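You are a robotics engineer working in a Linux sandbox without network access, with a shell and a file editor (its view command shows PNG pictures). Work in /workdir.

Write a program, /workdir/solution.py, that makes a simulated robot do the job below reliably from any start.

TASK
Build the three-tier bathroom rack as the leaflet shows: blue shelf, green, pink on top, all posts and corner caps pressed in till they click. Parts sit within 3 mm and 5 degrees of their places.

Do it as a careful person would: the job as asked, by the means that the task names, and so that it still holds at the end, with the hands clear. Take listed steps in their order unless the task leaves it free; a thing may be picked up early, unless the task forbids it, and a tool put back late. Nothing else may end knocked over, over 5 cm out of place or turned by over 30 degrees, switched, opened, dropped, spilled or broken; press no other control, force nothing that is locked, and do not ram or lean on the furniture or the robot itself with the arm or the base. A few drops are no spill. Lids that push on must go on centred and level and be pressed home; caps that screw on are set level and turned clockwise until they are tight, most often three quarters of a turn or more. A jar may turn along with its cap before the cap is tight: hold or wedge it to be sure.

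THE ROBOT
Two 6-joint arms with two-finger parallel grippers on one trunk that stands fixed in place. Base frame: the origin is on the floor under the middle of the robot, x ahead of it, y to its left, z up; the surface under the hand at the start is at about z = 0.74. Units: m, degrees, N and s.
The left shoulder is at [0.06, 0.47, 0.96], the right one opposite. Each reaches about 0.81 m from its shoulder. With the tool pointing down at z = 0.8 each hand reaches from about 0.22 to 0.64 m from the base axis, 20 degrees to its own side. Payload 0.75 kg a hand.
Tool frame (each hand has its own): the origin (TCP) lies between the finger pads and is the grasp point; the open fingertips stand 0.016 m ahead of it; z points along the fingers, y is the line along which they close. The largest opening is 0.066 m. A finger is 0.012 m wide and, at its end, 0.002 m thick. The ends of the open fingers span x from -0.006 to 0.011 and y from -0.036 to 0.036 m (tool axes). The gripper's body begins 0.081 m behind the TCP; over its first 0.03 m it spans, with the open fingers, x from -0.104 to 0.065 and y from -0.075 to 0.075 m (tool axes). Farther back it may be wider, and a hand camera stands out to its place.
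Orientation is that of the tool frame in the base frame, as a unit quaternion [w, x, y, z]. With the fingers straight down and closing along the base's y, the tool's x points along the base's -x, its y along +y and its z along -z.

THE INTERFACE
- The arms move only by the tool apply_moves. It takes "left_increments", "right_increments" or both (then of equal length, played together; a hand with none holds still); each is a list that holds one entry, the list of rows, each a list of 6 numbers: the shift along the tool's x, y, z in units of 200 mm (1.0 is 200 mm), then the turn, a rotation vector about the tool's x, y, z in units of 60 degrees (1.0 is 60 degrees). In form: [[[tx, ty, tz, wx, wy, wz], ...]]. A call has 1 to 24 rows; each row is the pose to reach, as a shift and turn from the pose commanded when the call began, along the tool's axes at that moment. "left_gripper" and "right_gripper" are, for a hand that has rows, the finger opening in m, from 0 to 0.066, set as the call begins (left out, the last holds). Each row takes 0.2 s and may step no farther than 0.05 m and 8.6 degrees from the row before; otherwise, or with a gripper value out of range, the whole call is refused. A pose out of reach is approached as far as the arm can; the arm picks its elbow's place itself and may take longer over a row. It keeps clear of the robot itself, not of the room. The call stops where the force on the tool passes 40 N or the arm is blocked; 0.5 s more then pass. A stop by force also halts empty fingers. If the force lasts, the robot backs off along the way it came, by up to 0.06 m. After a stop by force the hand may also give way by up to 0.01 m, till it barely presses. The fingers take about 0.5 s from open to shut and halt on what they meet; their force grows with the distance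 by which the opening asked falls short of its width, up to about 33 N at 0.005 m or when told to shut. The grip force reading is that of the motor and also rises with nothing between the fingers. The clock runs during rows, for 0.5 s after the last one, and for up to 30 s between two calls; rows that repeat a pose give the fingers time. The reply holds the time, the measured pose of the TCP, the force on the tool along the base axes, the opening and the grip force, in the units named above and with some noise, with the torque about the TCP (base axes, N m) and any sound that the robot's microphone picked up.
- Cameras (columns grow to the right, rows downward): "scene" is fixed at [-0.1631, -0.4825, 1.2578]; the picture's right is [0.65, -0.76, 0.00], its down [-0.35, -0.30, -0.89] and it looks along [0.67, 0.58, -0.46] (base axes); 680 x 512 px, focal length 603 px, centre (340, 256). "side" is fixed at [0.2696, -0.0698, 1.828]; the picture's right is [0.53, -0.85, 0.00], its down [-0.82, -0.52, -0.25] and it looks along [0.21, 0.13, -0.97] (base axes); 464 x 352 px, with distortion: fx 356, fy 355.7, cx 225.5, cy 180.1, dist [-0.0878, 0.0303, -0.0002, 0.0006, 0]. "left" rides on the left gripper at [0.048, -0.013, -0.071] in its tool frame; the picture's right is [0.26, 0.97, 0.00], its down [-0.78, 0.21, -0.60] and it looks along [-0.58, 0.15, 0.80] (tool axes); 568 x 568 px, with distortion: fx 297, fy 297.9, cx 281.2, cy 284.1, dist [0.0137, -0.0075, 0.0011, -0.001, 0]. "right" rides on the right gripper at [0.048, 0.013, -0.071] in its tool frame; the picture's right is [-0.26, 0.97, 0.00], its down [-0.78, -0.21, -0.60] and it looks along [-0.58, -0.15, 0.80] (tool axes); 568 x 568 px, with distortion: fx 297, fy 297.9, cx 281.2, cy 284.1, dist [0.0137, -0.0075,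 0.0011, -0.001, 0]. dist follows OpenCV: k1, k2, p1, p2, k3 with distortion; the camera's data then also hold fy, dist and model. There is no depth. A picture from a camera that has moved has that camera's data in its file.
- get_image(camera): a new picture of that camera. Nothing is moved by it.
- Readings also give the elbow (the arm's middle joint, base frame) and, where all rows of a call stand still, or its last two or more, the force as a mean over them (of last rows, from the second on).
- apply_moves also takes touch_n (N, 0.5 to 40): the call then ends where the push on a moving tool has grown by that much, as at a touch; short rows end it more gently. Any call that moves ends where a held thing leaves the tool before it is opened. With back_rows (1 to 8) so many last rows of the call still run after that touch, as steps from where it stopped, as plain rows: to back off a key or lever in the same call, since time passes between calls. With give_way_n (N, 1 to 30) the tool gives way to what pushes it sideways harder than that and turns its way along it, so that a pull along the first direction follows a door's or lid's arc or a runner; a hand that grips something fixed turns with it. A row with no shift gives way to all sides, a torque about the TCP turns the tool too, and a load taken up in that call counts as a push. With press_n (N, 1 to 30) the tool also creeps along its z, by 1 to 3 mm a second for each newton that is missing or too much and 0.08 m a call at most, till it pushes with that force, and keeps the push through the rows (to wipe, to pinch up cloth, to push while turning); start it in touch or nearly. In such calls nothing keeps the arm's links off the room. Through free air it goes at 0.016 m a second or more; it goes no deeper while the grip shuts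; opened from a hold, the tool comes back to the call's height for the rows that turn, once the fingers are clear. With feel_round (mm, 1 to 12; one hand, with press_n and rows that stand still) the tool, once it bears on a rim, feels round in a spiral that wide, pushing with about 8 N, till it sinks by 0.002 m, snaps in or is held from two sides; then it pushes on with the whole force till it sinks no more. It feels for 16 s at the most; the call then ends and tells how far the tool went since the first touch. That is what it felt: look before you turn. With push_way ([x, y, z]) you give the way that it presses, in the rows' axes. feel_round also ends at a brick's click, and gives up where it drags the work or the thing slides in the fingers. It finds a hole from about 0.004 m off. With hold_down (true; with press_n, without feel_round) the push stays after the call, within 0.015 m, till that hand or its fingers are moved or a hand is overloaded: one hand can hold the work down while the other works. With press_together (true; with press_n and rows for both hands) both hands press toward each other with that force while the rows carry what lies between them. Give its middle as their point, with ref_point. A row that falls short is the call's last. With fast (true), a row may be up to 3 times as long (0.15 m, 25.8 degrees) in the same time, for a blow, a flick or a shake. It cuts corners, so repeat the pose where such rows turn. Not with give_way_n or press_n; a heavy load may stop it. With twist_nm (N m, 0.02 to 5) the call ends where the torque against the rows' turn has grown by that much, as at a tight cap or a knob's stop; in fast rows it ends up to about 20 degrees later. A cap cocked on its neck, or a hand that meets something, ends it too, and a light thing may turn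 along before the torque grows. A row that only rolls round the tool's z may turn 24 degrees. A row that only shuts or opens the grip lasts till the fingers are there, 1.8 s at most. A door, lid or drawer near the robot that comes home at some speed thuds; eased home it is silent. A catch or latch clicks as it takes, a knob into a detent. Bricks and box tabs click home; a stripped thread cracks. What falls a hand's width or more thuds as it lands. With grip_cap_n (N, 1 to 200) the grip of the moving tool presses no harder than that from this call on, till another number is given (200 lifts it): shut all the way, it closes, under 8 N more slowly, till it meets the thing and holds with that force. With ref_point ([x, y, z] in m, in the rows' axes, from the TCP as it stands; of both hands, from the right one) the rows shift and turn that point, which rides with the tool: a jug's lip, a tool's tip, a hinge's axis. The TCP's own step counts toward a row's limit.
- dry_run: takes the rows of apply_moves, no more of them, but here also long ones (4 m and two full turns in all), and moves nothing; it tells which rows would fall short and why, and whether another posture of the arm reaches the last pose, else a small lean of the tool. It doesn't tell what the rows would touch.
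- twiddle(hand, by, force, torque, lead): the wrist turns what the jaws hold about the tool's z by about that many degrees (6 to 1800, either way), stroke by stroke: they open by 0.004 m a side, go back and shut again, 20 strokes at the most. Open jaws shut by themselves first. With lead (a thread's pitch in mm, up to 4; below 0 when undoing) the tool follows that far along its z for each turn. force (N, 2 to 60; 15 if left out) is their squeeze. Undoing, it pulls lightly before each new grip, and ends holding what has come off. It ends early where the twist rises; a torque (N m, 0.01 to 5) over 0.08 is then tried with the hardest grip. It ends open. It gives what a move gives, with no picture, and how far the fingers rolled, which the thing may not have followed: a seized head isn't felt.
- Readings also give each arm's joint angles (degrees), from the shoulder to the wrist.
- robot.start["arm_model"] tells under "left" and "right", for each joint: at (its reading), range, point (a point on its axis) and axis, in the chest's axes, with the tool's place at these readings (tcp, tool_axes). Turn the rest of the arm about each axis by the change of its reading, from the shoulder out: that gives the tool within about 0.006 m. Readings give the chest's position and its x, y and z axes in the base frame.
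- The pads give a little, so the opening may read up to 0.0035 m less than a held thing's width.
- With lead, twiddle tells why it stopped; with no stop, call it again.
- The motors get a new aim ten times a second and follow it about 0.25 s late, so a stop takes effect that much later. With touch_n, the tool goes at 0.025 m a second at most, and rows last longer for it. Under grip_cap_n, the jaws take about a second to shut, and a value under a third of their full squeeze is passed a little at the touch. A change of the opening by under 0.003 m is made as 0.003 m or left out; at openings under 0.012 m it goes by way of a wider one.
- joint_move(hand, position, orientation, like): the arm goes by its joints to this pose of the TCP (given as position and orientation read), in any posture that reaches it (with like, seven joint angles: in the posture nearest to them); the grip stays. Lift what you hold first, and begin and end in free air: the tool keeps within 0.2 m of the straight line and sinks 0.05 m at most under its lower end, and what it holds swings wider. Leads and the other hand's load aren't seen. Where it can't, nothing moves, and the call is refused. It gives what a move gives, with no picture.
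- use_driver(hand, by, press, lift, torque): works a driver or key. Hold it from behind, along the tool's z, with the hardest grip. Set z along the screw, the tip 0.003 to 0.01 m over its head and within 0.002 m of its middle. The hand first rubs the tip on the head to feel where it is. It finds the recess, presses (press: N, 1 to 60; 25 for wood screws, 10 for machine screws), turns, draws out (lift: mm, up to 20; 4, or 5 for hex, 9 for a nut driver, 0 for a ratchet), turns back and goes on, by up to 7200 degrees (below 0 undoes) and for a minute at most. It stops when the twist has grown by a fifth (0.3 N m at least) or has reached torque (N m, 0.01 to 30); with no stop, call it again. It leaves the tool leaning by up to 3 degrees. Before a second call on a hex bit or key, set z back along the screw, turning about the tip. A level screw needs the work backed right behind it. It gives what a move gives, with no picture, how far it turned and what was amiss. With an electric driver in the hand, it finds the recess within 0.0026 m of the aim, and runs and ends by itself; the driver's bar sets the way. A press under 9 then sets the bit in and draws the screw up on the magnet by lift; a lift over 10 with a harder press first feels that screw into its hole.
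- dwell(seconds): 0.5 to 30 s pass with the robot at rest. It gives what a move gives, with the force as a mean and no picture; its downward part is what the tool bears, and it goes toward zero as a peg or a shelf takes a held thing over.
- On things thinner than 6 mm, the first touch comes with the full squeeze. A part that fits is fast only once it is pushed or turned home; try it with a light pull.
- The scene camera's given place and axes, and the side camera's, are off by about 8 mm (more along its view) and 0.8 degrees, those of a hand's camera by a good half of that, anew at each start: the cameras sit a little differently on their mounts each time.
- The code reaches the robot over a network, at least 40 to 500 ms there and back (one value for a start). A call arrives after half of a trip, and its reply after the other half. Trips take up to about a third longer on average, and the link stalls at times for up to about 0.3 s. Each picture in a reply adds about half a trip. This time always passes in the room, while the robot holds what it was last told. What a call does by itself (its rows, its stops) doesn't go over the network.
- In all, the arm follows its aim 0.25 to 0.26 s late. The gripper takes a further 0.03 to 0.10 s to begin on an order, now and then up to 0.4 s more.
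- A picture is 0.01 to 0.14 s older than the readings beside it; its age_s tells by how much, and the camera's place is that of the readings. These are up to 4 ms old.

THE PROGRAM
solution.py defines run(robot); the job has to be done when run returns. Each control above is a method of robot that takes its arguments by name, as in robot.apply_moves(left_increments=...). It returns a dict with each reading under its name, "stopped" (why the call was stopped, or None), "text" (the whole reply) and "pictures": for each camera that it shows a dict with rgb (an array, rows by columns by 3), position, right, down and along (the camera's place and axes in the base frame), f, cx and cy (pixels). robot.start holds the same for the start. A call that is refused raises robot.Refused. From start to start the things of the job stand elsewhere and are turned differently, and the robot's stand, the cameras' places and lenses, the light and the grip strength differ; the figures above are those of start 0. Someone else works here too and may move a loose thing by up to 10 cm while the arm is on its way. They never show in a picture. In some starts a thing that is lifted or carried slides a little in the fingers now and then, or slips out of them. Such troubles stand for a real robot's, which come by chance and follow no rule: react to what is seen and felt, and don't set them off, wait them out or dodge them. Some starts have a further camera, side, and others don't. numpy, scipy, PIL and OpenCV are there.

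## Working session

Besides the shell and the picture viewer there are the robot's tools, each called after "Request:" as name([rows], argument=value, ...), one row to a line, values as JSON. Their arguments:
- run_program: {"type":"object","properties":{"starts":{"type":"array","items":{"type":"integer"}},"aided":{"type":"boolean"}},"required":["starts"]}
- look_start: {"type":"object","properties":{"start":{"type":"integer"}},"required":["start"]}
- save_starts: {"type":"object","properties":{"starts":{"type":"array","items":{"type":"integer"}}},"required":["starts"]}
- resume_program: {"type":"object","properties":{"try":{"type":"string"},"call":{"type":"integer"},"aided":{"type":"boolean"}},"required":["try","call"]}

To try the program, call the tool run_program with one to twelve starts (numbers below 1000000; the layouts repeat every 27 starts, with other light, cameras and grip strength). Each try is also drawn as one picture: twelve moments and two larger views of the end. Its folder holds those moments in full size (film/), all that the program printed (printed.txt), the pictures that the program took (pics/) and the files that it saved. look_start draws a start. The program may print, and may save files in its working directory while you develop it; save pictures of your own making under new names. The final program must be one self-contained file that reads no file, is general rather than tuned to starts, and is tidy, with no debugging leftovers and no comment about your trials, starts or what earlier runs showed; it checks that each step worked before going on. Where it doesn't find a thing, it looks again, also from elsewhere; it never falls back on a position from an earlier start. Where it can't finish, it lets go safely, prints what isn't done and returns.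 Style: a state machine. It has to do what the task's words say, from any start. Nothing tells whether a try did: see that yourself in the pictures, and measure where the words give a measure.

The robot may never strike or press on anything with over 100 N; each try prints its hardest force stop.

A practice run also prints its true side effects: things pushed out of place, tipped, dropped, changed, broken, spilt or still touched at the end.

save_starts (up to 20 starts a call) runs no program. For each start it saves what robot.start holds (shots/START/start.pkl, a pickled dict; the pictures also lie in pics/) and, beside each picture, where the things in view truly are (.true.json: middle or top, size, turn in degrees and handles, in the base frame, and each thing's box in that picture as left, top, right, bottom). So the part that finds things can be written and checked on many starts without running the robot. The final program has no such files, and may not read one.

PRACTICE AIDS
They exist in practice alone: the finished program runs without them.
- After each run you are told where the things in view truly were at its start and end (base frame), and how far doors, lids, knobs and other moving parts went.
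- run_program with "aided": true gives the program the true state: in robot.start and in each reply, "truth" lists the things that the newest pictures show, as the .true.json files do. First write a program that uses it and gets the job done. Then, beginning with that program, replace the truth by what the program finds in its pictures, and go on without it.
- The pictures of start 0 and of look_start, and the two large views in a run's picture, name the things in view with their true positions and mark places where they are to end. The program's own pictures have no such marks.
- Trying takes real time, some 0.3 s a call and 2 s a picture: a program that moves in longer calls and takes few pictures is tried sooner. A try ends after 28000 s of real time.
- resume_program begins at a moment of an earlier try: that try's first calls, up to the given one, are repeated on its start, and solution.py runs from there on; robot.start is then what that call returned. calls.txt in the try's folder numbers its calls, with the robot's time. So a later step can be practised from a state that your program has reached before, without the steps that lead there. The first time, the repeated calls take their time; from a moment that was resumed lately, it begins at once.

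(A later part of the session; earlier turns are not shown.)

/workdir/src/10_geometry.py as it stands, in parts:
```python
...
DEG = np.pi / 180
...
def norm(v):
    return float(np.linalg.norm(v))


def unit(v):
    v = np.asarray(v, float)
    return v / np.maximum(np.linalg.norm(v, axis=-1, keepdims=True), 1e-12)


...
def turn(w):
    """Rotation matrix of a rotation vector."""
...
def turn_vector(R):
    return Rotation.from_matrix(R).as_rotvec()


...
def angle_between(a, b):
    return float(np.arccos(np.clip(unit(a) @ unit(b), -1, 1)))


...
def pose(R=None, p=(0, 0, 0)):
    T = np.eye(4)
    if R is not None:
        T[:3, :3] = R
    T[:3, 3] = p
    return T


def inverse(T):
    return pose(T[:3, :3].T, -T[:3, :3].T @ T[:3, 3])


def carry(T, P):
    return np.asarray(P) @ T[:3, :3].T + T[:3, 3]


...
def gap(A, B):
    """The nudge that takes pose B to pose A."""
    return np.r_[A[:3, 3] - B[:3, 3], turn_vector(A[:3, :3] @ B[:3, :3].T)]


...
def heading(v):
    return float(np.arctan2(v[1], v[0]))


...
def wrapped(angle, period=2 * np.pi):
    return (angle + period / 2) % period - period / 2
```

View /workdir/v/a.png

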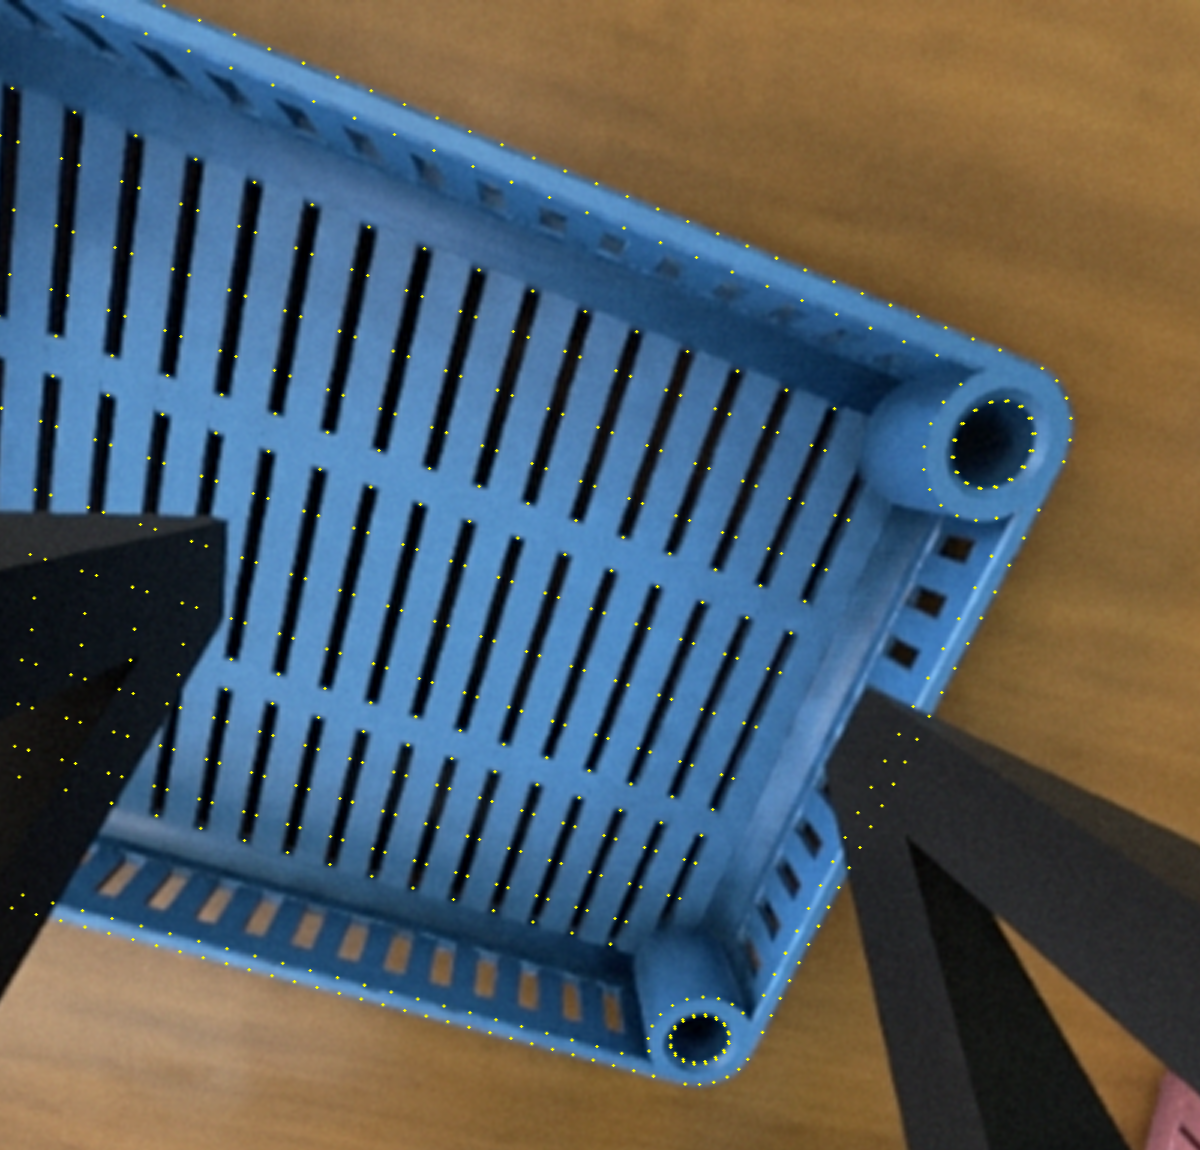

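```bash
cd /workdir; cat > dev/base1.py <<'E'
import numpy as np, time, pickle, os, cv2
from scipy.spatial.transform import Rotation
np.set_printoptions(precision=4,suppress=True,linewidth=220)
exec(open('/workdir/src/10_geometry.py').read())
def q2R(q): return Rotation.from_quat([q[1],q[2],q[3],q[0]]).as_matrix()
def R2q(R):
    q=Rotation.from_matrix(R).as_quat(); return [float(q[3]),float(q[0]),float(q[1]),float(q[2])]
DOWN=np.diag([-1.,1,-1])
def ori(az,tilt=0,roll=0): return turn(Z*az*DEG)@turn(-Y*tilt*DEG)@DOWN@turn(Z*roll*DEG)
J=[0,1,3,4,5,6]
class Kin:
    def __init__(s,m,chest):
        s.at=np.array(m['at'])[J]*DEG;s.pt=np.array(m['point'])[J]+chest;s.ax=unit(np.array(m['axis'])[J])
        u,_,v=np.linalg.svd(np.array(m['tool_axes']).T);s.T0=pose(u@v,np.array(m['tcp'])+chest);s.rng=np.array(m['range'])[J]*DEG
    def fk(s,q,jac=False):
        T=np.eye(4);A=[];P=[]
        for i in range(6):
            A.append(T[:3,:3]@s.ax[i]);P.append(carry(T,s.pt[i]))
            D=turn(s.ax[i]*(q[i]-s.at[i]));T=T@pose(D,s.pt[i]-D@s.pt[i])
        T=T@s.T0
        if jac:
            A=np.array(A);P=np.array(P)
            return T,np.vstack([np.cross(A,T[:3,3]-P).T,A.T])
        return T
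    def ik(s,T,q):
        q=np.array(q,float)
        for i in range(80):
            B,Jm=s.fk(q,True);e=gap(T,B)
            if np.abs(e).max()<1e-6:return q
            d=np.linalg.solve(Jm.T@Jm+1e-5*np.eye(6),Jm.T@e);q+=d*min(1,.3/np.abs(d).max())
        return None
LOG=[]
class Arm:
    def __init__(s,robot,h):
        s.r=robot;s.h=h;s.k=Kin(robot.start['arm_model'][h],np.array([0,0,.96]));s.read(robot.start);s.qc=s.q.copy()
        s.sh=s.k.pt[1]
    def read(s,r):
        s.last=r;s.T=pose(q2R(r[s.h+'_orientation']),r[s.h+'_position']);q=np.array(r[s.h+'_joint angles'])[J]*DEG
        B,Jm=s.k.fk(q,True);Wt=np.diag([1/.0002]*3+[1/.002]*3);A=Wt@Jm
        s.q=q+np.linalg.solve(A.T@A+np.eye(6)/(.05*DEG)**2,A.T@Wt@gap(s.T,B))
        s.F=np.array(r[s.h+'_contact_force']);s.M=np.array(r[s.h+'_moment']);s.w=r[s.h+'_grip_width']
    def az(s,p): return heading(np.array(p)-s.sh)/DEG
    def play(s,qs,grip=None,tag='',**kw):
        for i in range(0,len(qs),20):
            I=inverse(s.k.fk(s.qc));rows=[]
            for q in qs[i:i+20]:
                D=I@s.k.fk(q);rows.append([float(x) for x in np.r_[D[:3,3]/.2,turn_vector(D[:3,:3])/(60*DEG)]])
            a={s.h+'_increments':[rows]}
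            if grip is not None:a[s.h+'_gripper']=grip
            r=s.r.apply_moves(**a,**kw);q0=s.q;s.qc=q.copy();s.read(r);r.update(h=s.h,qc=s.qc,q=s.q,q0=q0,tag=tag);LOG.append(r);s.show(r,tag)
        return r
    def show(s,r,tag=''):
        extra=[l for l in r['text'].split('\n') if not l.startswith(('right_','left_','chest','time_s','left joints','right joints'))]
        print(len(LOG)-1,tag,s.h,'t',r['time_s'],'p',s.T[:3,3],'q',(s.q/DEG).round(2),'c-q',((s.qc-s.q)/DEG).round(2),'F',s.F,'w',s.w,r['stopped'] or '',extra or '')
    def goq(s,q,hold=1,**kw):
        n=1
        while True:
            qs=[s.qc+(q-s.qc)*(i+1)/n for i in range(n)];Ts=[s.k.fk(x) for x in [s.qc]+qs]
            g=np.array([gap(a,b) for a,b in zip(Ts,Ts[1:])])
            if np.linalg.norm(g[:,:3],axis=1).max()<.04 and np.linalg.norm(g[:,3:],axis=1).max()<8*DEG and np.abs(q-s.qc).max()/n<10*DEG:break
            n+=1
        return s.play(qs+[q]*hold,**kw)
    def solve(s,p,R):
        sg=-1 if s.h=='left' else 1
        q=s.k.ik(pose(R,p),np.array([sg*s.az(p),25,85,0,60,0])*DEG)
        if q is None: return None
        q[5]=wrapped(q[5])
        return q if (q>s.k.rng[:,0]).all() and (q<s.k.rng[:,1]).all() and q[2]>20*DEG and q[4]>12*DEG and abs(q[3])<100*DEG else None
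    def go(s,p,R,**kw): return s.goq(s.solve(p,R),**kw)
    def pic(s,c=None):
        r=s.r.get_image(camera=c or s.h);r.update(h=s.h,q=s.q,qc=s.qc,w=s.w);LOG.append(r);print(len(LOG)-1,'pic',c or s.h);return r
def save(): pickle.dump(LOG,open('log.pkl','wb'))
E
cat > solution.py <<'E'
import sys;sys.path.insert(0,'/workdir/dev')
from base1 import *
def run(robot):
    LOG.append(robot.start);rng=np.random.default_rng(0)
    L=Arm(robot,'left');R=Arm(robot,'right')
    r=robot.dry_run(left_increments=[[[0,0,0,0,0,0],[-2,0,0,0,0,0]]]);print(r)
    for p,t in(((.40,.2,.9),0),((.32,.40,1.0),0),((.5,.1,.9),20)):
        L.go(p,ori(L.az(p),t));q0=L.qc.copy()
        for i in range(30):
            amp=np.array([.5,2,1.6,1,1.2,1.2])*DEG
            L.play([q0+amp*rng.uniform(-1,1,6)]*(1 if i%2 else 3),tag='id')
        L.play([q0+amp]*2)
        for i in range(4):
            r=robot.dwell(seconds=2);L.read(r);L.show(r,'dwell')
    p=(.40,.2,.9)
    T=pose(ori(L.az(p)),p);r=robot.joint_move(hand='left',position=list(p),orientation=R2q(T[:3,:3]));L.qc=L.solve(p,T[:3,:3]);L.read(r);L.show(r,'jm')
    L.play([L.qc]*2)
    p=(.402,.2,.9)
    T=pose(ori(L.az(p)),p);r=robot.joint_move(hand='left',position=list(p),orientation=R2q(T[:3,:3]));L.qc=L.solve(p,T[:3,:3]);L.read(r);L.show(r,'jm')
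    tr={t['name']:t for t in robot.start['truth']}
    R.go((.35,-.45,1.0),ori(0))
    for A,n in((L,45),(R,25)):
        for i in range(n):
            while True:
                nm=rng.choice(['blue shelf','green shelf','pink shelf']) if A is L else 'blue shelf'
                c=np.array(tr[nm]['centre']);p=c+[rng.uniform(-.15,.05),rng.uniform(-.25,.15),rng.uniform(.15,.33)]
                if p[0]>.56 or p[0]<.25:continue
                Rr=ori(A.az(p)+rng.uniform(-40,40),rng.uniform(-25,40),rng.uniform(-120,120));q=A.solve(p,Rr)
                if q is None:continue
                T=pose(Rr,p);cp=carry(T,[.048,0,-.071]);d=Rr@unit([-.25,0,.97])
                if angle_between(d,c-cp)<22*DEG and min(A.k.fk(A.qc+(q-A.qc)*u)[2,3] for u in np.linspace(0,1,9))>.89:break
            A.goq(q,hold=2);A.pic()
        if A is L:
            L.go((.35,.5,1.0),ori(0))
    save()
E
```

```text
(no output)
```

Request:
run_program(starts=[26], aided=true)

```text
start 26: the program crashed; ended at 118 s after 105 calls; force stops 0; side effects: none; picture: runs/006_start26/film.png
truly, at the start (base frame, m): blue shelf middle [0.421, 0.115, 0.761], turned -7.0 degrees; green shelf middle [0.347, 0.35, 0.757], turned -91.0 degrees; pink shelf middle [0.65, 0.398, 0.757], turned 147.0 degrees; rack post middle [0.606, -0.132, 0.795], turned 86.0 degrees; rack post middle [0.602, -0.184, 0.795], turned 86.0 degrees; rack post middle [0.598, -0.235, 0.795], turned 86.0 degrees; rack post middle [0.594, -0.287, 0.795], turned 86.0 degrees; rack post middle [0.548, -0.127, 0.795], turned 86.0 degrees; rack post middle [0.544, -0.179, 0.795], turned 86.0 degrees; rack post middle [0.54, -0.231, 0.795], turned 86.0 degrees; rack post middle [0.536, -0.283, 0.795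], turned 86.0 degrees; corner cap middle [0.317, -0.01, 0.751], turned 4.0 degrees; corner cap middle [0.594, -0.072, 0.751], turned 2.0 degrees; corner cap middle [0.562, -0.356, 0.751], turned -117.0 degrees; corner cap middle [0.33, -0.229, 0.751], turned 142.0 degrees; post stand middle [0.542, -0.205, 0.751], turned -94.0 degrees
truly, at the end (base frame, m): blue shelf middle [0.421, 0.115, 0.761], turned -7.0 degrees; green shelf middle [0.347, 0.35, 0.757], turned -91.0 degrees; pink shelf middle [0.65, 0.398, 0.757], turned 147.0 degrees; rack post middle [0.606, -0.132, 0.795], turned 86.0 degrees; rack post middle [0.602, -0.184, 0.795], turned 86.0 degrees; rack post middle [0.598, -0.235, 0.795], turned 86.0 degrees; rack post middle [0.594, -0.287, 0.795], turned 86.0 degrees; rack post middle [0.548, -0.127, 0.795], turned 86.0 degrees; rack post middle [0.544, -0.179, 0.795], turned 86.0 degrees; rack post middle [0.54, -0.231, 0.795], turned 86.0 degrees; rack post middle [0.536, -0.283, 0.795], turned 86.0 degrees; corner cap middle [0.317, -0.01, 0.751], turned 4.0 degrees; corner cap middle [0.594, -0.072, 0.751], turned 2.0 degrees; corner cap middle [0.562, -0.356, 0.751], turned -117.0 degrees; corner cap middle [0.33, -0.229, 0.751], turned 142.0 degrees; post stand middle [0.542, -0.205, 0.751], turned -94.0 degrees
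0.0659  
85 id left t 107.9 p [0.4999 0.103  0.89  ] q [39.81 35.42 72.22  0.1  53.5  -0.9 ] c-q [-0.18  0.22  0.84 -0.29 -0.52  0.31] F [ 3.6 -2.8  3.4] w 0.0659  
86 id left t 109.0 p [0.4991 0.1045 0.8888] q [39.78 35.44 72.3  -0.   53.89  0.11] c-q [ 0.14 -0.59 -0.18 -0.28 -0.09  0.26] F [-7.9  5.6 -3. ] w 0.0659  
87 id left t 109.8 p [0.4987 0.101  0.8905] q [39.9  35.43 72.1   0.6  53.59 -0.71] c-q [ 0.22 -1.34  0.33 -0.41 -0.5   0.18] F [ 4.3 -3.8 -1.1] w 0.0659  
88 id left t 111.0 p [0.4977 0.1029 0.8895] q [39.95 35.42 72.21  0.12 54.    0.8 ] c-q [ 0.16 -0.42  0.17 -0.34 -0.37  0.32] F [-3.9  4.5 -1.2] w 0.0659  
89 id left t 111.8 p [0.4981 0.0985 0.8941] q [39.97 35.42 71.42  1.19 54.21 -0.5 ] c-q [ 0.02  0.49 -0.73 -0.43  0.32 -0.13] F [-11.2   9.3  -0.9] w 0.0659  
90 id left t 112.9 p [0.4998 0.1001 0.8955] q [39.72 35.43 71.11  1.21 54.6   0.4 ] c-q [-0.15 -0.95 -0.1  -0.26 -0.17  0.65] F [-4.4  2.3 -2.8] w 0.0659  
91 id left t 113.7 p [0.4966 0.1011 0.8865] q [40.   35.42 72.9   0.71 52.9   0.82] c-q [ 0.17 -0.82  0.19 -0.4  -0.03  0.17] F [ 8.2 -7.3  1.7] w 0.0659  
92 id left t 114.9 p [0.4972 0.1016 0.8865] q [40.05 35.42 72.92  0.22 52.81  0.01] c-q [-0.05  0.22 -0.88 -0.85  0.17  0.12] F [-9.1  6.9 -0.5] w 0.0659  
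93 id left t 115.7 p [0.4985 0.1016 0.8971] q [39.79 34.6  72.39  0.9  53.59 -0.5 ] c-q [-0.08 -2.   -0.57 -0.37  0.15  0.03] F [ 0.1 -1.  -5.2] w 0.0659  
94 id left t 116.8 p [0.4921 0.1026 0.8929] q [40.08 34.54 73.01  1.02 54.4  -0.78] c-q [ 0.19 -0.06  0.62 -0.46 -0.13  0.15] F [-0.4  0.5  0.7] w 0.0659  
95 id left t 117.6 p [0.4999 0.0991 0.9014] q [40.   34.52 71.8   0.5  53.69  0.49] c-q [-0.29 -1.18  0.02 -0.47 -0.95  0.12] F [-4.4  3.7 -3. ] w 0.0659  
Traceback (most recent call last):
  File "solution.py", line 12, in run
    L.play([q0+amp]*2)
    ~~~~~~^^^^^^^^^^^^
  File "/workdir/dev/base1.py", line 50, in play
    r=s.r.apply_moves(**a,**kw);q0=s.q;s.qc=q.copy();s.read(r);r.update(h=s.h,qc=s.qc,q=s.q,q0=q0,tag=tag);LOG.append(r);s.show(r,tag)
Refused: row 1 steps farther than a row can; nothing moved
```

```bash
cd /workdir; cut -c1-200 runs/006_start26/printed.txt | head -40; sed -i 's/L.play(\[q0+amp\]\*2)/L.goq(q0+amp)/; s/L.play(\[q0+amp\*rng.uniform(-1,1,6)\]\*(1 if i%2 else 3),tag=.id.)/L.goq(q0+amp*rng.uniform(-1,1,6),hold=0 if i%2 else 2,tag="id")/; s/for i in range(30)/for i in range(16)/' solution.py
```

```text
{'stopped': None, 'text': 'left hand would fall short: row 2 (row 2: joint 5 at its end (1 is at the shoulder); short by 0.271 m and 0.0 degrees; no clear posture reaches the last pose from here)', 'l
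1  left t 2.3 p [0.3993 0.1991 0.9061] q [38.49 19.28 93.82  0.29 66.02 -0.2 ] c-q [-0.03  0.99 -0.3  -0.29  0.23  0.15] F [ 2.3 -1.6  4.9] w 0.0659  
2 id left t 3.4 p [0.4032 0.1996 0.9102] q [38.47 19.28 92.98 -0.53 66.6   0.59] c-q [ 0.12  0.07 -0.93 -0.44  0.4   0.34] F [-5.7  5.4 -4. ] w 0.0659  
3 id left t 4.2 p [0.3973 0.1974 0.9012] q [38.42 20.28 93.28  1.21 66.8  -1.39] c-q [ 0.14  0.91  0.38 -0.34  0.21  0.15] F [ 0.6 -1.5  3.6] w 0.0659  
4 id left t 5.4 p [0.3964 0.2021 0.9018] q [38.59 19.91 93.72 -0.11 67.21 -0.3 ] c-q [ 0.22 -1.5   0.54 -0.54 -0.08  0.35] F [ 8.2 -5.8 -3. ] w 0.0659  
5 id left t 6.2 p [0.4031 0.1994 0.907 ] q [38.33 19.89 92.68 -0.18 66.91 -0.22] c-q [-0.08  0.07 -0.67 -0.57 -0.24  0.51] F [-5.9  3.5 -1.3] w 0.0659  
6 id left t 7.3 p [0.3905 0.2032 0.8957] q [38.37 19.88 95.07  1.29 66.59 -0.  ] c-q [ 0.2  -0.08  0.04 -0.33  0.11  0.31] F [ 5.7 -4.8  1.7] w 0.0659  
7 id left t 8.1 p [0.4006 0.1959 0.9061] q [38.37 19.89 92.86  1.09 66.58 -0.69] c-q [ 0.27 -0.06 -0.51 -0.64 -0.27  0.18] F [-6.1  4.4 -2.8] w 0.0659  
8 id left t 9.3 p [0.3935 0.2054 0.8897] q [38.36 20.88 94.76  0.19 66.49 -0.89] c-q [ 0.08  0.95  0.15 -0.47 -0.07  0.41] F [-0.8 -0.1  2.7] w 0.0659  
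9 id left t 10.1 p [0.3976 0.1987 0.8939] q [38.4  20.88 93.85  0.91 65.88  0.01] c-q [ 0.14 -1.25 -0.67 -0.12 -0.28  0.23] F [-1.6  1.8 -4.5] w 0.0659  
10 id left t 11.2 p [0.3951 0.2054 0.8928] q [38.2  20.89 94.09  0.22 67.2  -1.28] c-q [-0.16  0.72  0.35 -0.73 -0.04  0.17] F [-1.4 -0.2  1.7] w 0.0659  
11 id left t 12.0 p [0.3974 0.1999 0.8976] q [38.33 20.33 93.91  0.81 66.19 -1.3 ] c-q [-0.04 -1.46 -0.55 -0.21 -0.58  0.17] F [-0.5  0.2 -4.2] w 0.0659  
12 id left t 13.2 p [0.4034 0.1961 0.9031] q [38.38 20.27 92.89  0.49 65.8   0.3 ] c-q [-0.02 -1.21 -0.68 -0.33 -0.03  0.06] F [-1.1  1.1 -4.6] w 0.0659  
13 id left t 13.9 p [0.4018 0.2008 0.8959] q [38.28 21.27 92.81 -0.11 66.81  0.7 ] c-q [-0.12  0.77  0.29 -0.68 -0.24  0.27] F [-3.8  3.   0.1] w 0.0659  
14 id left t 15.1 p [0.4004 0.2003 0.8943] q [38.27 21.4  92.92  0.29 66.82  0.9 ] c-q [ 0.12  0.69  0.6  -0.44 -0.27  0.23] F [ 1.6 -2.   4.1] w 0.0659  
15 id left t 15.9 p [0.3957 0.2001 0.8908] q [38.62 21.39 93.69  0.41 66.61  0.6 ] c-q [ 0.28 -1.28  0.66 -0.41 -0.28  0.03] F [ 8.4 -6.6 -0.4] w 0.0659  
16 id left t 17.1 p [0.3967 0.1972 0.8903] q [38.6  21.4  93.76  1.   65.77  0.49] c-q [-0.23 -0.19  0.44 -0.13 -0.44  0.01] F [ 2.8 -3.5  1.2] w 0.0659  
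17 id left t 17.8 p [0.3976 0.1948 0.8957] q [38.63 21.49 92.51  1.31 67.11  0.5 ] c-q [ 0.25  0.66 -0.54 -0.58  0.3   0.54] F [-7.6  6.6 -0.8] w 0.0659  
18 id left t 19.0 p [0.3943 0.202  0.8879] q [38.3  21.71 93.8   0.98 66.98 -0.61] c-q [-0.2   0.45  0.97 -0.33 -0.78 -0.08] F [ 2.2 -1.7  3.9] w 0.0659  
19 id left t 19.8 p [0.3977 0.198  0.8903] q [38.63 21.7  93.27  0.52 66.37  0.69] c-q [ 0.13  0.26 -0.5  -0.44 -0.26  0.29] F [-6.7  5.5  0. ] w 0.0659  
20 id left t 21.0 p [0.4001 0.2043 0.8905] q [38.09 21.7  93.26 -0.2  66.99 -1.3 ] c-q [-0.09 -0.5   0.62 -0.74 -0.21  0.08] F [ 2.2 -2.3 -1.8] w 0.0659  
21 id left t 21.7 p [0.3934 0.2065 0.8853] q [38.43 21.7  94.39 -0.28 67.   -1.3 ] c-q [ 0.28 -1.38  0.5  -0.58  0.07  0.2 ] F [ 9.2 -6.3 -1.1] w 0.0659  
22 id left t 22.9 p [0.3945 0.2031 0.8856] q [38.38 21.52 94.59  0.49 65.9  -1.  ] c-q [-0.09 -1.52  0.42 -0.36 -0.22  0.33] F [ 9.1 -8.3 -1.6] w 0.0659  
23 id left t 23.7 p [0.4008 0.1965 0.8987] q [38.68 20.89 92.81  0.17 66.4  -0.01] c-q [ 0.16 -1.72 -0.48 -0.59  0.06  0.09] F [-0.7  1.  -6.5] w 0.0659  
24 id left t 24.9 p [0.4005 0.196  0.8998] q [38.71 20.85 92.63  0.27 66.69  0.09] c-q [ 0.05 -0.33  0.22 -0.45  0.33  0.16] F [ 0.8 -0.5 -0.7] w 0.0659  
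25 id left t 25.6 p [0.3967 0.1975 0.8968] q [38.77 20.83 93.29  0.51 66.77 -0.69] c-q [ 0.14 -1.08  0.4  -0.32  0.32 -0.21] F [ 8.  -6.4 -2. ] w 0.0659  
26 id left t 26.8 p [0.4015 0.1951 0.8978] q [38.35 21.21 92.5   1.12 66.41  0.19] c-q [ 0.    0.7  -0.44 -0.47 -0.36  0.55] F [-8.4  5.7  0.1] w 0.0659  
27 id left t 27.6 p [0.4055 0.1965 0.8986] q [37.92 21.26 92.27  1.09 66.11  0.18] c-q [ 0.05 -1.53 -0.1  -0.78 -0.4   0.25] F [ 0.8 -0.9 -4.2] w 0.0659  
28 id left t 28.7 p [0.3994 0.2011 0.897 ] q [38.49 20.5  93.79 -0.22 66.1  -0.31] c-q [ 0.41 -1.72  0.9  -0.66 -0.14  0.09] F [10.7 -7.  -2.1] w 0.0659  
29 id left t 29.5 p [0.3983 0.2016 0.89  ] q [38.53 21.38 93.88 -0.27 65.99  0.4 ] c-q [-0.09  0.8   0.53 -0.11 -0.29  0.41] F [ 1.2 -1.2  4.1] w 0.0659  
30 id left t 30.7 p [0.3972 0.1952 0.8918] q [38.63 21.49 93.33  1.31 65.92 -0.81] c-q [ 0.21 -1.17 -0.3  -0.31 -0.11 -0.  ] F [-2.5  2.5 -3.5] w 0.0659  
31 id left t 31.5 p [0.3937 0.1975 0.8919] q [38.65 21.51 93.27  1.39 67.27 -0.09] c-q [ 0.18  0.01  0.79 -0.47  0.01  0.63] F [ 2.  -1.2  1.2] w 0.0659  
32  left t 32.4 p [0.3871 0.2015 0.8856] q [38.8  21.61 94.49  1.32 67.39  0.71] c-q [ 0.15  0.66  0.63 -0.31  0.06  0.44] F [ 2.3 -1.7  3.7] w 0.0659  
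32 dwell left t 35.0 p [0.3857 0.2025 0.884 ] q [38.82 21.69 94.73  1.3  67.42  0.71] c-q [ 0.13  0.58  0.39 -0.3   0.04  0.44] F [ 1.7 -1.1  2.8] w 0.0659  
32 dwell left t 37.6 p [0.3853 0.2028 0.8832] q [38.83 21.73 94.83  1.3  67.4   0.69] c-q [ 0.13  0.54  0.29 -0.29  0.05  0.46] F [ 0.4 -1.   1.8] w 0.0659  
32 dwell left t 40.1 p [0.3849 0.2029 0.8827] q [38.84 21.78 94.89  1.31 67.4   0.69] c-q [ 0.11  0.5   0.23 -0.31  0.06  0.45] F [ 0.1 -0.9  1.2] w 0.0659  
32 dwell left t 42.7 p [0.3846 0.203  0.8823] q [38.88 21.81 94.92  1.3  67.41  0.7 ] c-q [ 0.07  0.47  0.2  -0.29  0.05  0.45] F [-1.5  0.6  1.6] w 0.0659  
33  left t 44.9 p [0.3242 0.3983 0.9959] q [ 14.48 -14.31 117.78   0.99  77.    -1.1 ] c-q [ 0.58 -1.31  0.4  -0.99  0.49  1.04] F [ 8.6 -2.9  0.2] w 0.0659  
34 id left t 46.0 p [0.3214 0.3976 1.0033] q [ 14.72 -15.63 117.57   1.03  77.71  -1.49] c-q [ 0.71 -1.   -0.55 -0.68  0.29  0.63] F [ 1.7 -0.3 -5.1] w 0.0659  
35 id left t 46.8 p [0.3235 0.3974 0.9963] q [ 14.69 -14.71 118.06   1.01  76.68  -0.9 ] c-q [ 0.27  0.73  0.31 -0.85  0.08  0.9 ] F [ 2.4 -0.7  4.2] w 0.0659  
```

Request:
run_program(starts=[26], aided=true)

```text
start 26: the program ran to its end; ended at 344 s after 220 calls; force stops 0; side effects: none; picture: runs/007_start26/film.png
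truly, at the start (base frame, m): blue shelf middle [0.421, 0.115, 0.761], turned -7.0 degrees; green shelf middle [0.347, 0.35, 0.757], turned -91.0 degrees; pink shelf middle [0.65, 0.398, 0.757], turned 147.0 degrees; rack post middle [0.606, -0.132, 0.795], turned 86.0 degrees; rack post middle [0.602, -0.184, 0.795], turned 86.0 degrees; rack post middle [0.598, -0.235, 0.795], turned 86.0 degrees; rack post middle [0.594, -0.287, 0.795], turned 86.0 degrees; rack post middle [0.548, -0.127, 0.795], turned 86.0 degrees; rack post middle [0.544, -0.179, 0.795], turned 86.0 degrees; rack post middle [0.54, -0.231, 0.795], turned 86.0 degrees; rack post middle [0.536, -0.283, 0.795], turned 86.0 degrees; corner cap middle [0.317, -0.01, 0.751], turned 4.0 degrees; corner cap middle [0.594, -0.072, 0.751], turned 2.0 degrees; corner cap middle [0.562, -0.356, 0.751], turned -117.0 degrees; corner cap middle [0.33, -0.229, 0.751], turned 142.0 degrees; post stand middle [0.542, -0.205, 0.751], turned -94.0 degrees
truly, at the end (base frame, m): blue shelf middle [0.421, 0.115, 0.761], turned -7.0 degrees; green shelf middle [0.347, 0.35, 0.757], turned -91.0 degrees; pink shelf middle [0.65, 0.398, 0.757], turned 147.0 degrees; rack post middle [0.606, -0.132, 0.795], turned 86.0 degrees; rack post middle [0.602, -0.184, 0.795], turned 86.0 degrees; rack post middle [0.598, -0.235, 0.795], turned 86.0 degrees; rack post middle [0.594, -0.287, 0.795], turned 86.0 degrees; rack post middle [0.548, -0.127, 0.795], turned 86.0 degrees; rack post middle [0.544, -0.179, 0.795], turned 86.0 degrees; rack post middle [0.54, -0.231, 0.795], turned 86.0 degrees; rack post middle [0.536, -0.283, 0.795], turned 86.0 degrees; corner cap middle [0.317, -0.01, 0.751], turned 4.0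 degrees; corner cap middle [0.594, -0.072, 0.751], turned 2.0 degrees; corner cap middle [0.562, -0.356, 0.751], turned -117.0 degrees; corner cap middle [0.33, -0.229, 0.751], turned 142.0 degrees; post stand middle [0.542, -0.205, 0.751], turned -94.0 degrees
3.8] w 0.0659  
177 pic right
178  right t 307.6 p [ 0.2945 -0.121   0.9983] q [ 59.29   3.69  98.78  -7.5   63.7  -23.2 ] c-q [-0.02 -1.2   0.18  0.29 -0.17 -0.32] F [6.1 9.  1.9] w 0.0659  
179 pic right
180  right t 309.6 p [0.3647 0.0049 1.0059] q [ 66.27  24.78  73.1  -30.7   59.41 -12.39] c-q [ 0.08  0.54 -0.74  0.38 -0.4  -0.11] F [-3.5 -9.9 -1.6] w 0.0659  
181 pic right
182  right t 312.6 p [ 0.3798 -0.0754  1.0363] q [47.42 16.5  75.05  9.69 69.53 10.59] c-q [-0.31 -1.84  0.8   0.81 -0.3  -0.16] F [6.6 7.4 1. ] w 0.0659  
183 pic right
184  right t 314.7 p [ 0.3234 -0.0175  0.9729] q [ 63.13  14.    95.35 -14.38  37.92  58.11] c-q [ 0.09 -1.61  0.28  0.83 -0.37 -0.52] F [5.4 9.5 0.9] w 0.0659  
185 pic right
186  right t 316.4 p [0.3381 0.0538 0.9169] q [ 67.17  35.53  69.25 -19.39  53.03  83.91] c-q [ 0.04  0.26 -0.33  0.69 -0.14 -0.2 ] F [ -4.8 -12.   -0.9] w 0.0659  
187 pic right
188  right t 319.6 p [0.3028 0.0254 0.9846] q [64.21 21.88 78.31 -1.1  53.22 -0.4 ] c-q [-0.34 -1.91  0.35  0.95 -0.1  -0.33] F [ 4.9 12.  -0.7] w 0.0659  
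189 pic right
190  right t 322.9 p [ 0.3089 -0.03    1.0487] q [ 65.72  12.32  80.57 -14.9   63.17  89.6 ] c-q [-0.15 -1.61 -0.    0.59  0.22 -0.36] F [ 5.9 11.1  2. ] w 0.0659  
191 pic right
192  right t 326.9 p [ 0.2868 -0.0085  1.0869] q [ 72.84  13.3   74.34 -25.78  68.12  -4.01] c-q [-0.17  0.41 -0.71  0.62  0.17 -0.63] F [ -2.2 -10.1  -3.8] w 0.0659  
193 pic right
194  right t 329.5 p [0.42   0.0629 0.9774] q [ 50.52  46.09  39.49  19.01  69.4  -67.8 ] c-q [-0.13  0.15  0.15  0.61 -0.42 -0.12] F [-12.8 -14.4  -4.6] w 0.0659  
195 pic right
196  right t 331.9 p [ 0.2979 -0.0785  1.019 ] q [ 64.12   5.67  94.37 -14.59  59.19 -68.79] c-q [-0.3  -1.62  0.38  0.78 -0.31 -0.55] F [ 5.5 10.2  2.3] w 0.0659  
197 pic right
198  right t 334.6 p [0.3579 0.0376 0.9525] q [ 56.45  30.11  72.    12.03  50.6  -37.19] c-q [-0.34  0.35 -0.21  1.16 -0.84 -0.13] F [-5.9 -9.7 -1.1] w 0.0659  
199 pic right
200  right t 337.1 p [0.294  0.0875 0.9442] q [ 70.61  33.28  68.7  -13.51  49.7   25.79] c-q [ 0.09  0.34 -0.51  0.43 -0.16  0.06] F [ -3.6 -12.5  -3.1] w 0.0659  
201 pic right
202  right t 339.4 p [ 0.3332 -0.0937  1.0249] q [54.68 10.27 85.   -1.61 69.02 43.4 ] c-q [-0.08 -1.56  0.4   0.54  0.08  0.35] F [6.2 9.3 1.6] w 0.0659  
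203 pic right
204  right t 343.4 p [ 0.3806 -0.0505  0.9871] q [ 50.7   25.53  69.1    5.3   72.19 -67.68] c-q [-0.35  0.23 -0.27  0.52 -0.   -0.27] F [-6.7 -5.9 -3.2] w 0.0659  
205 pic right
```

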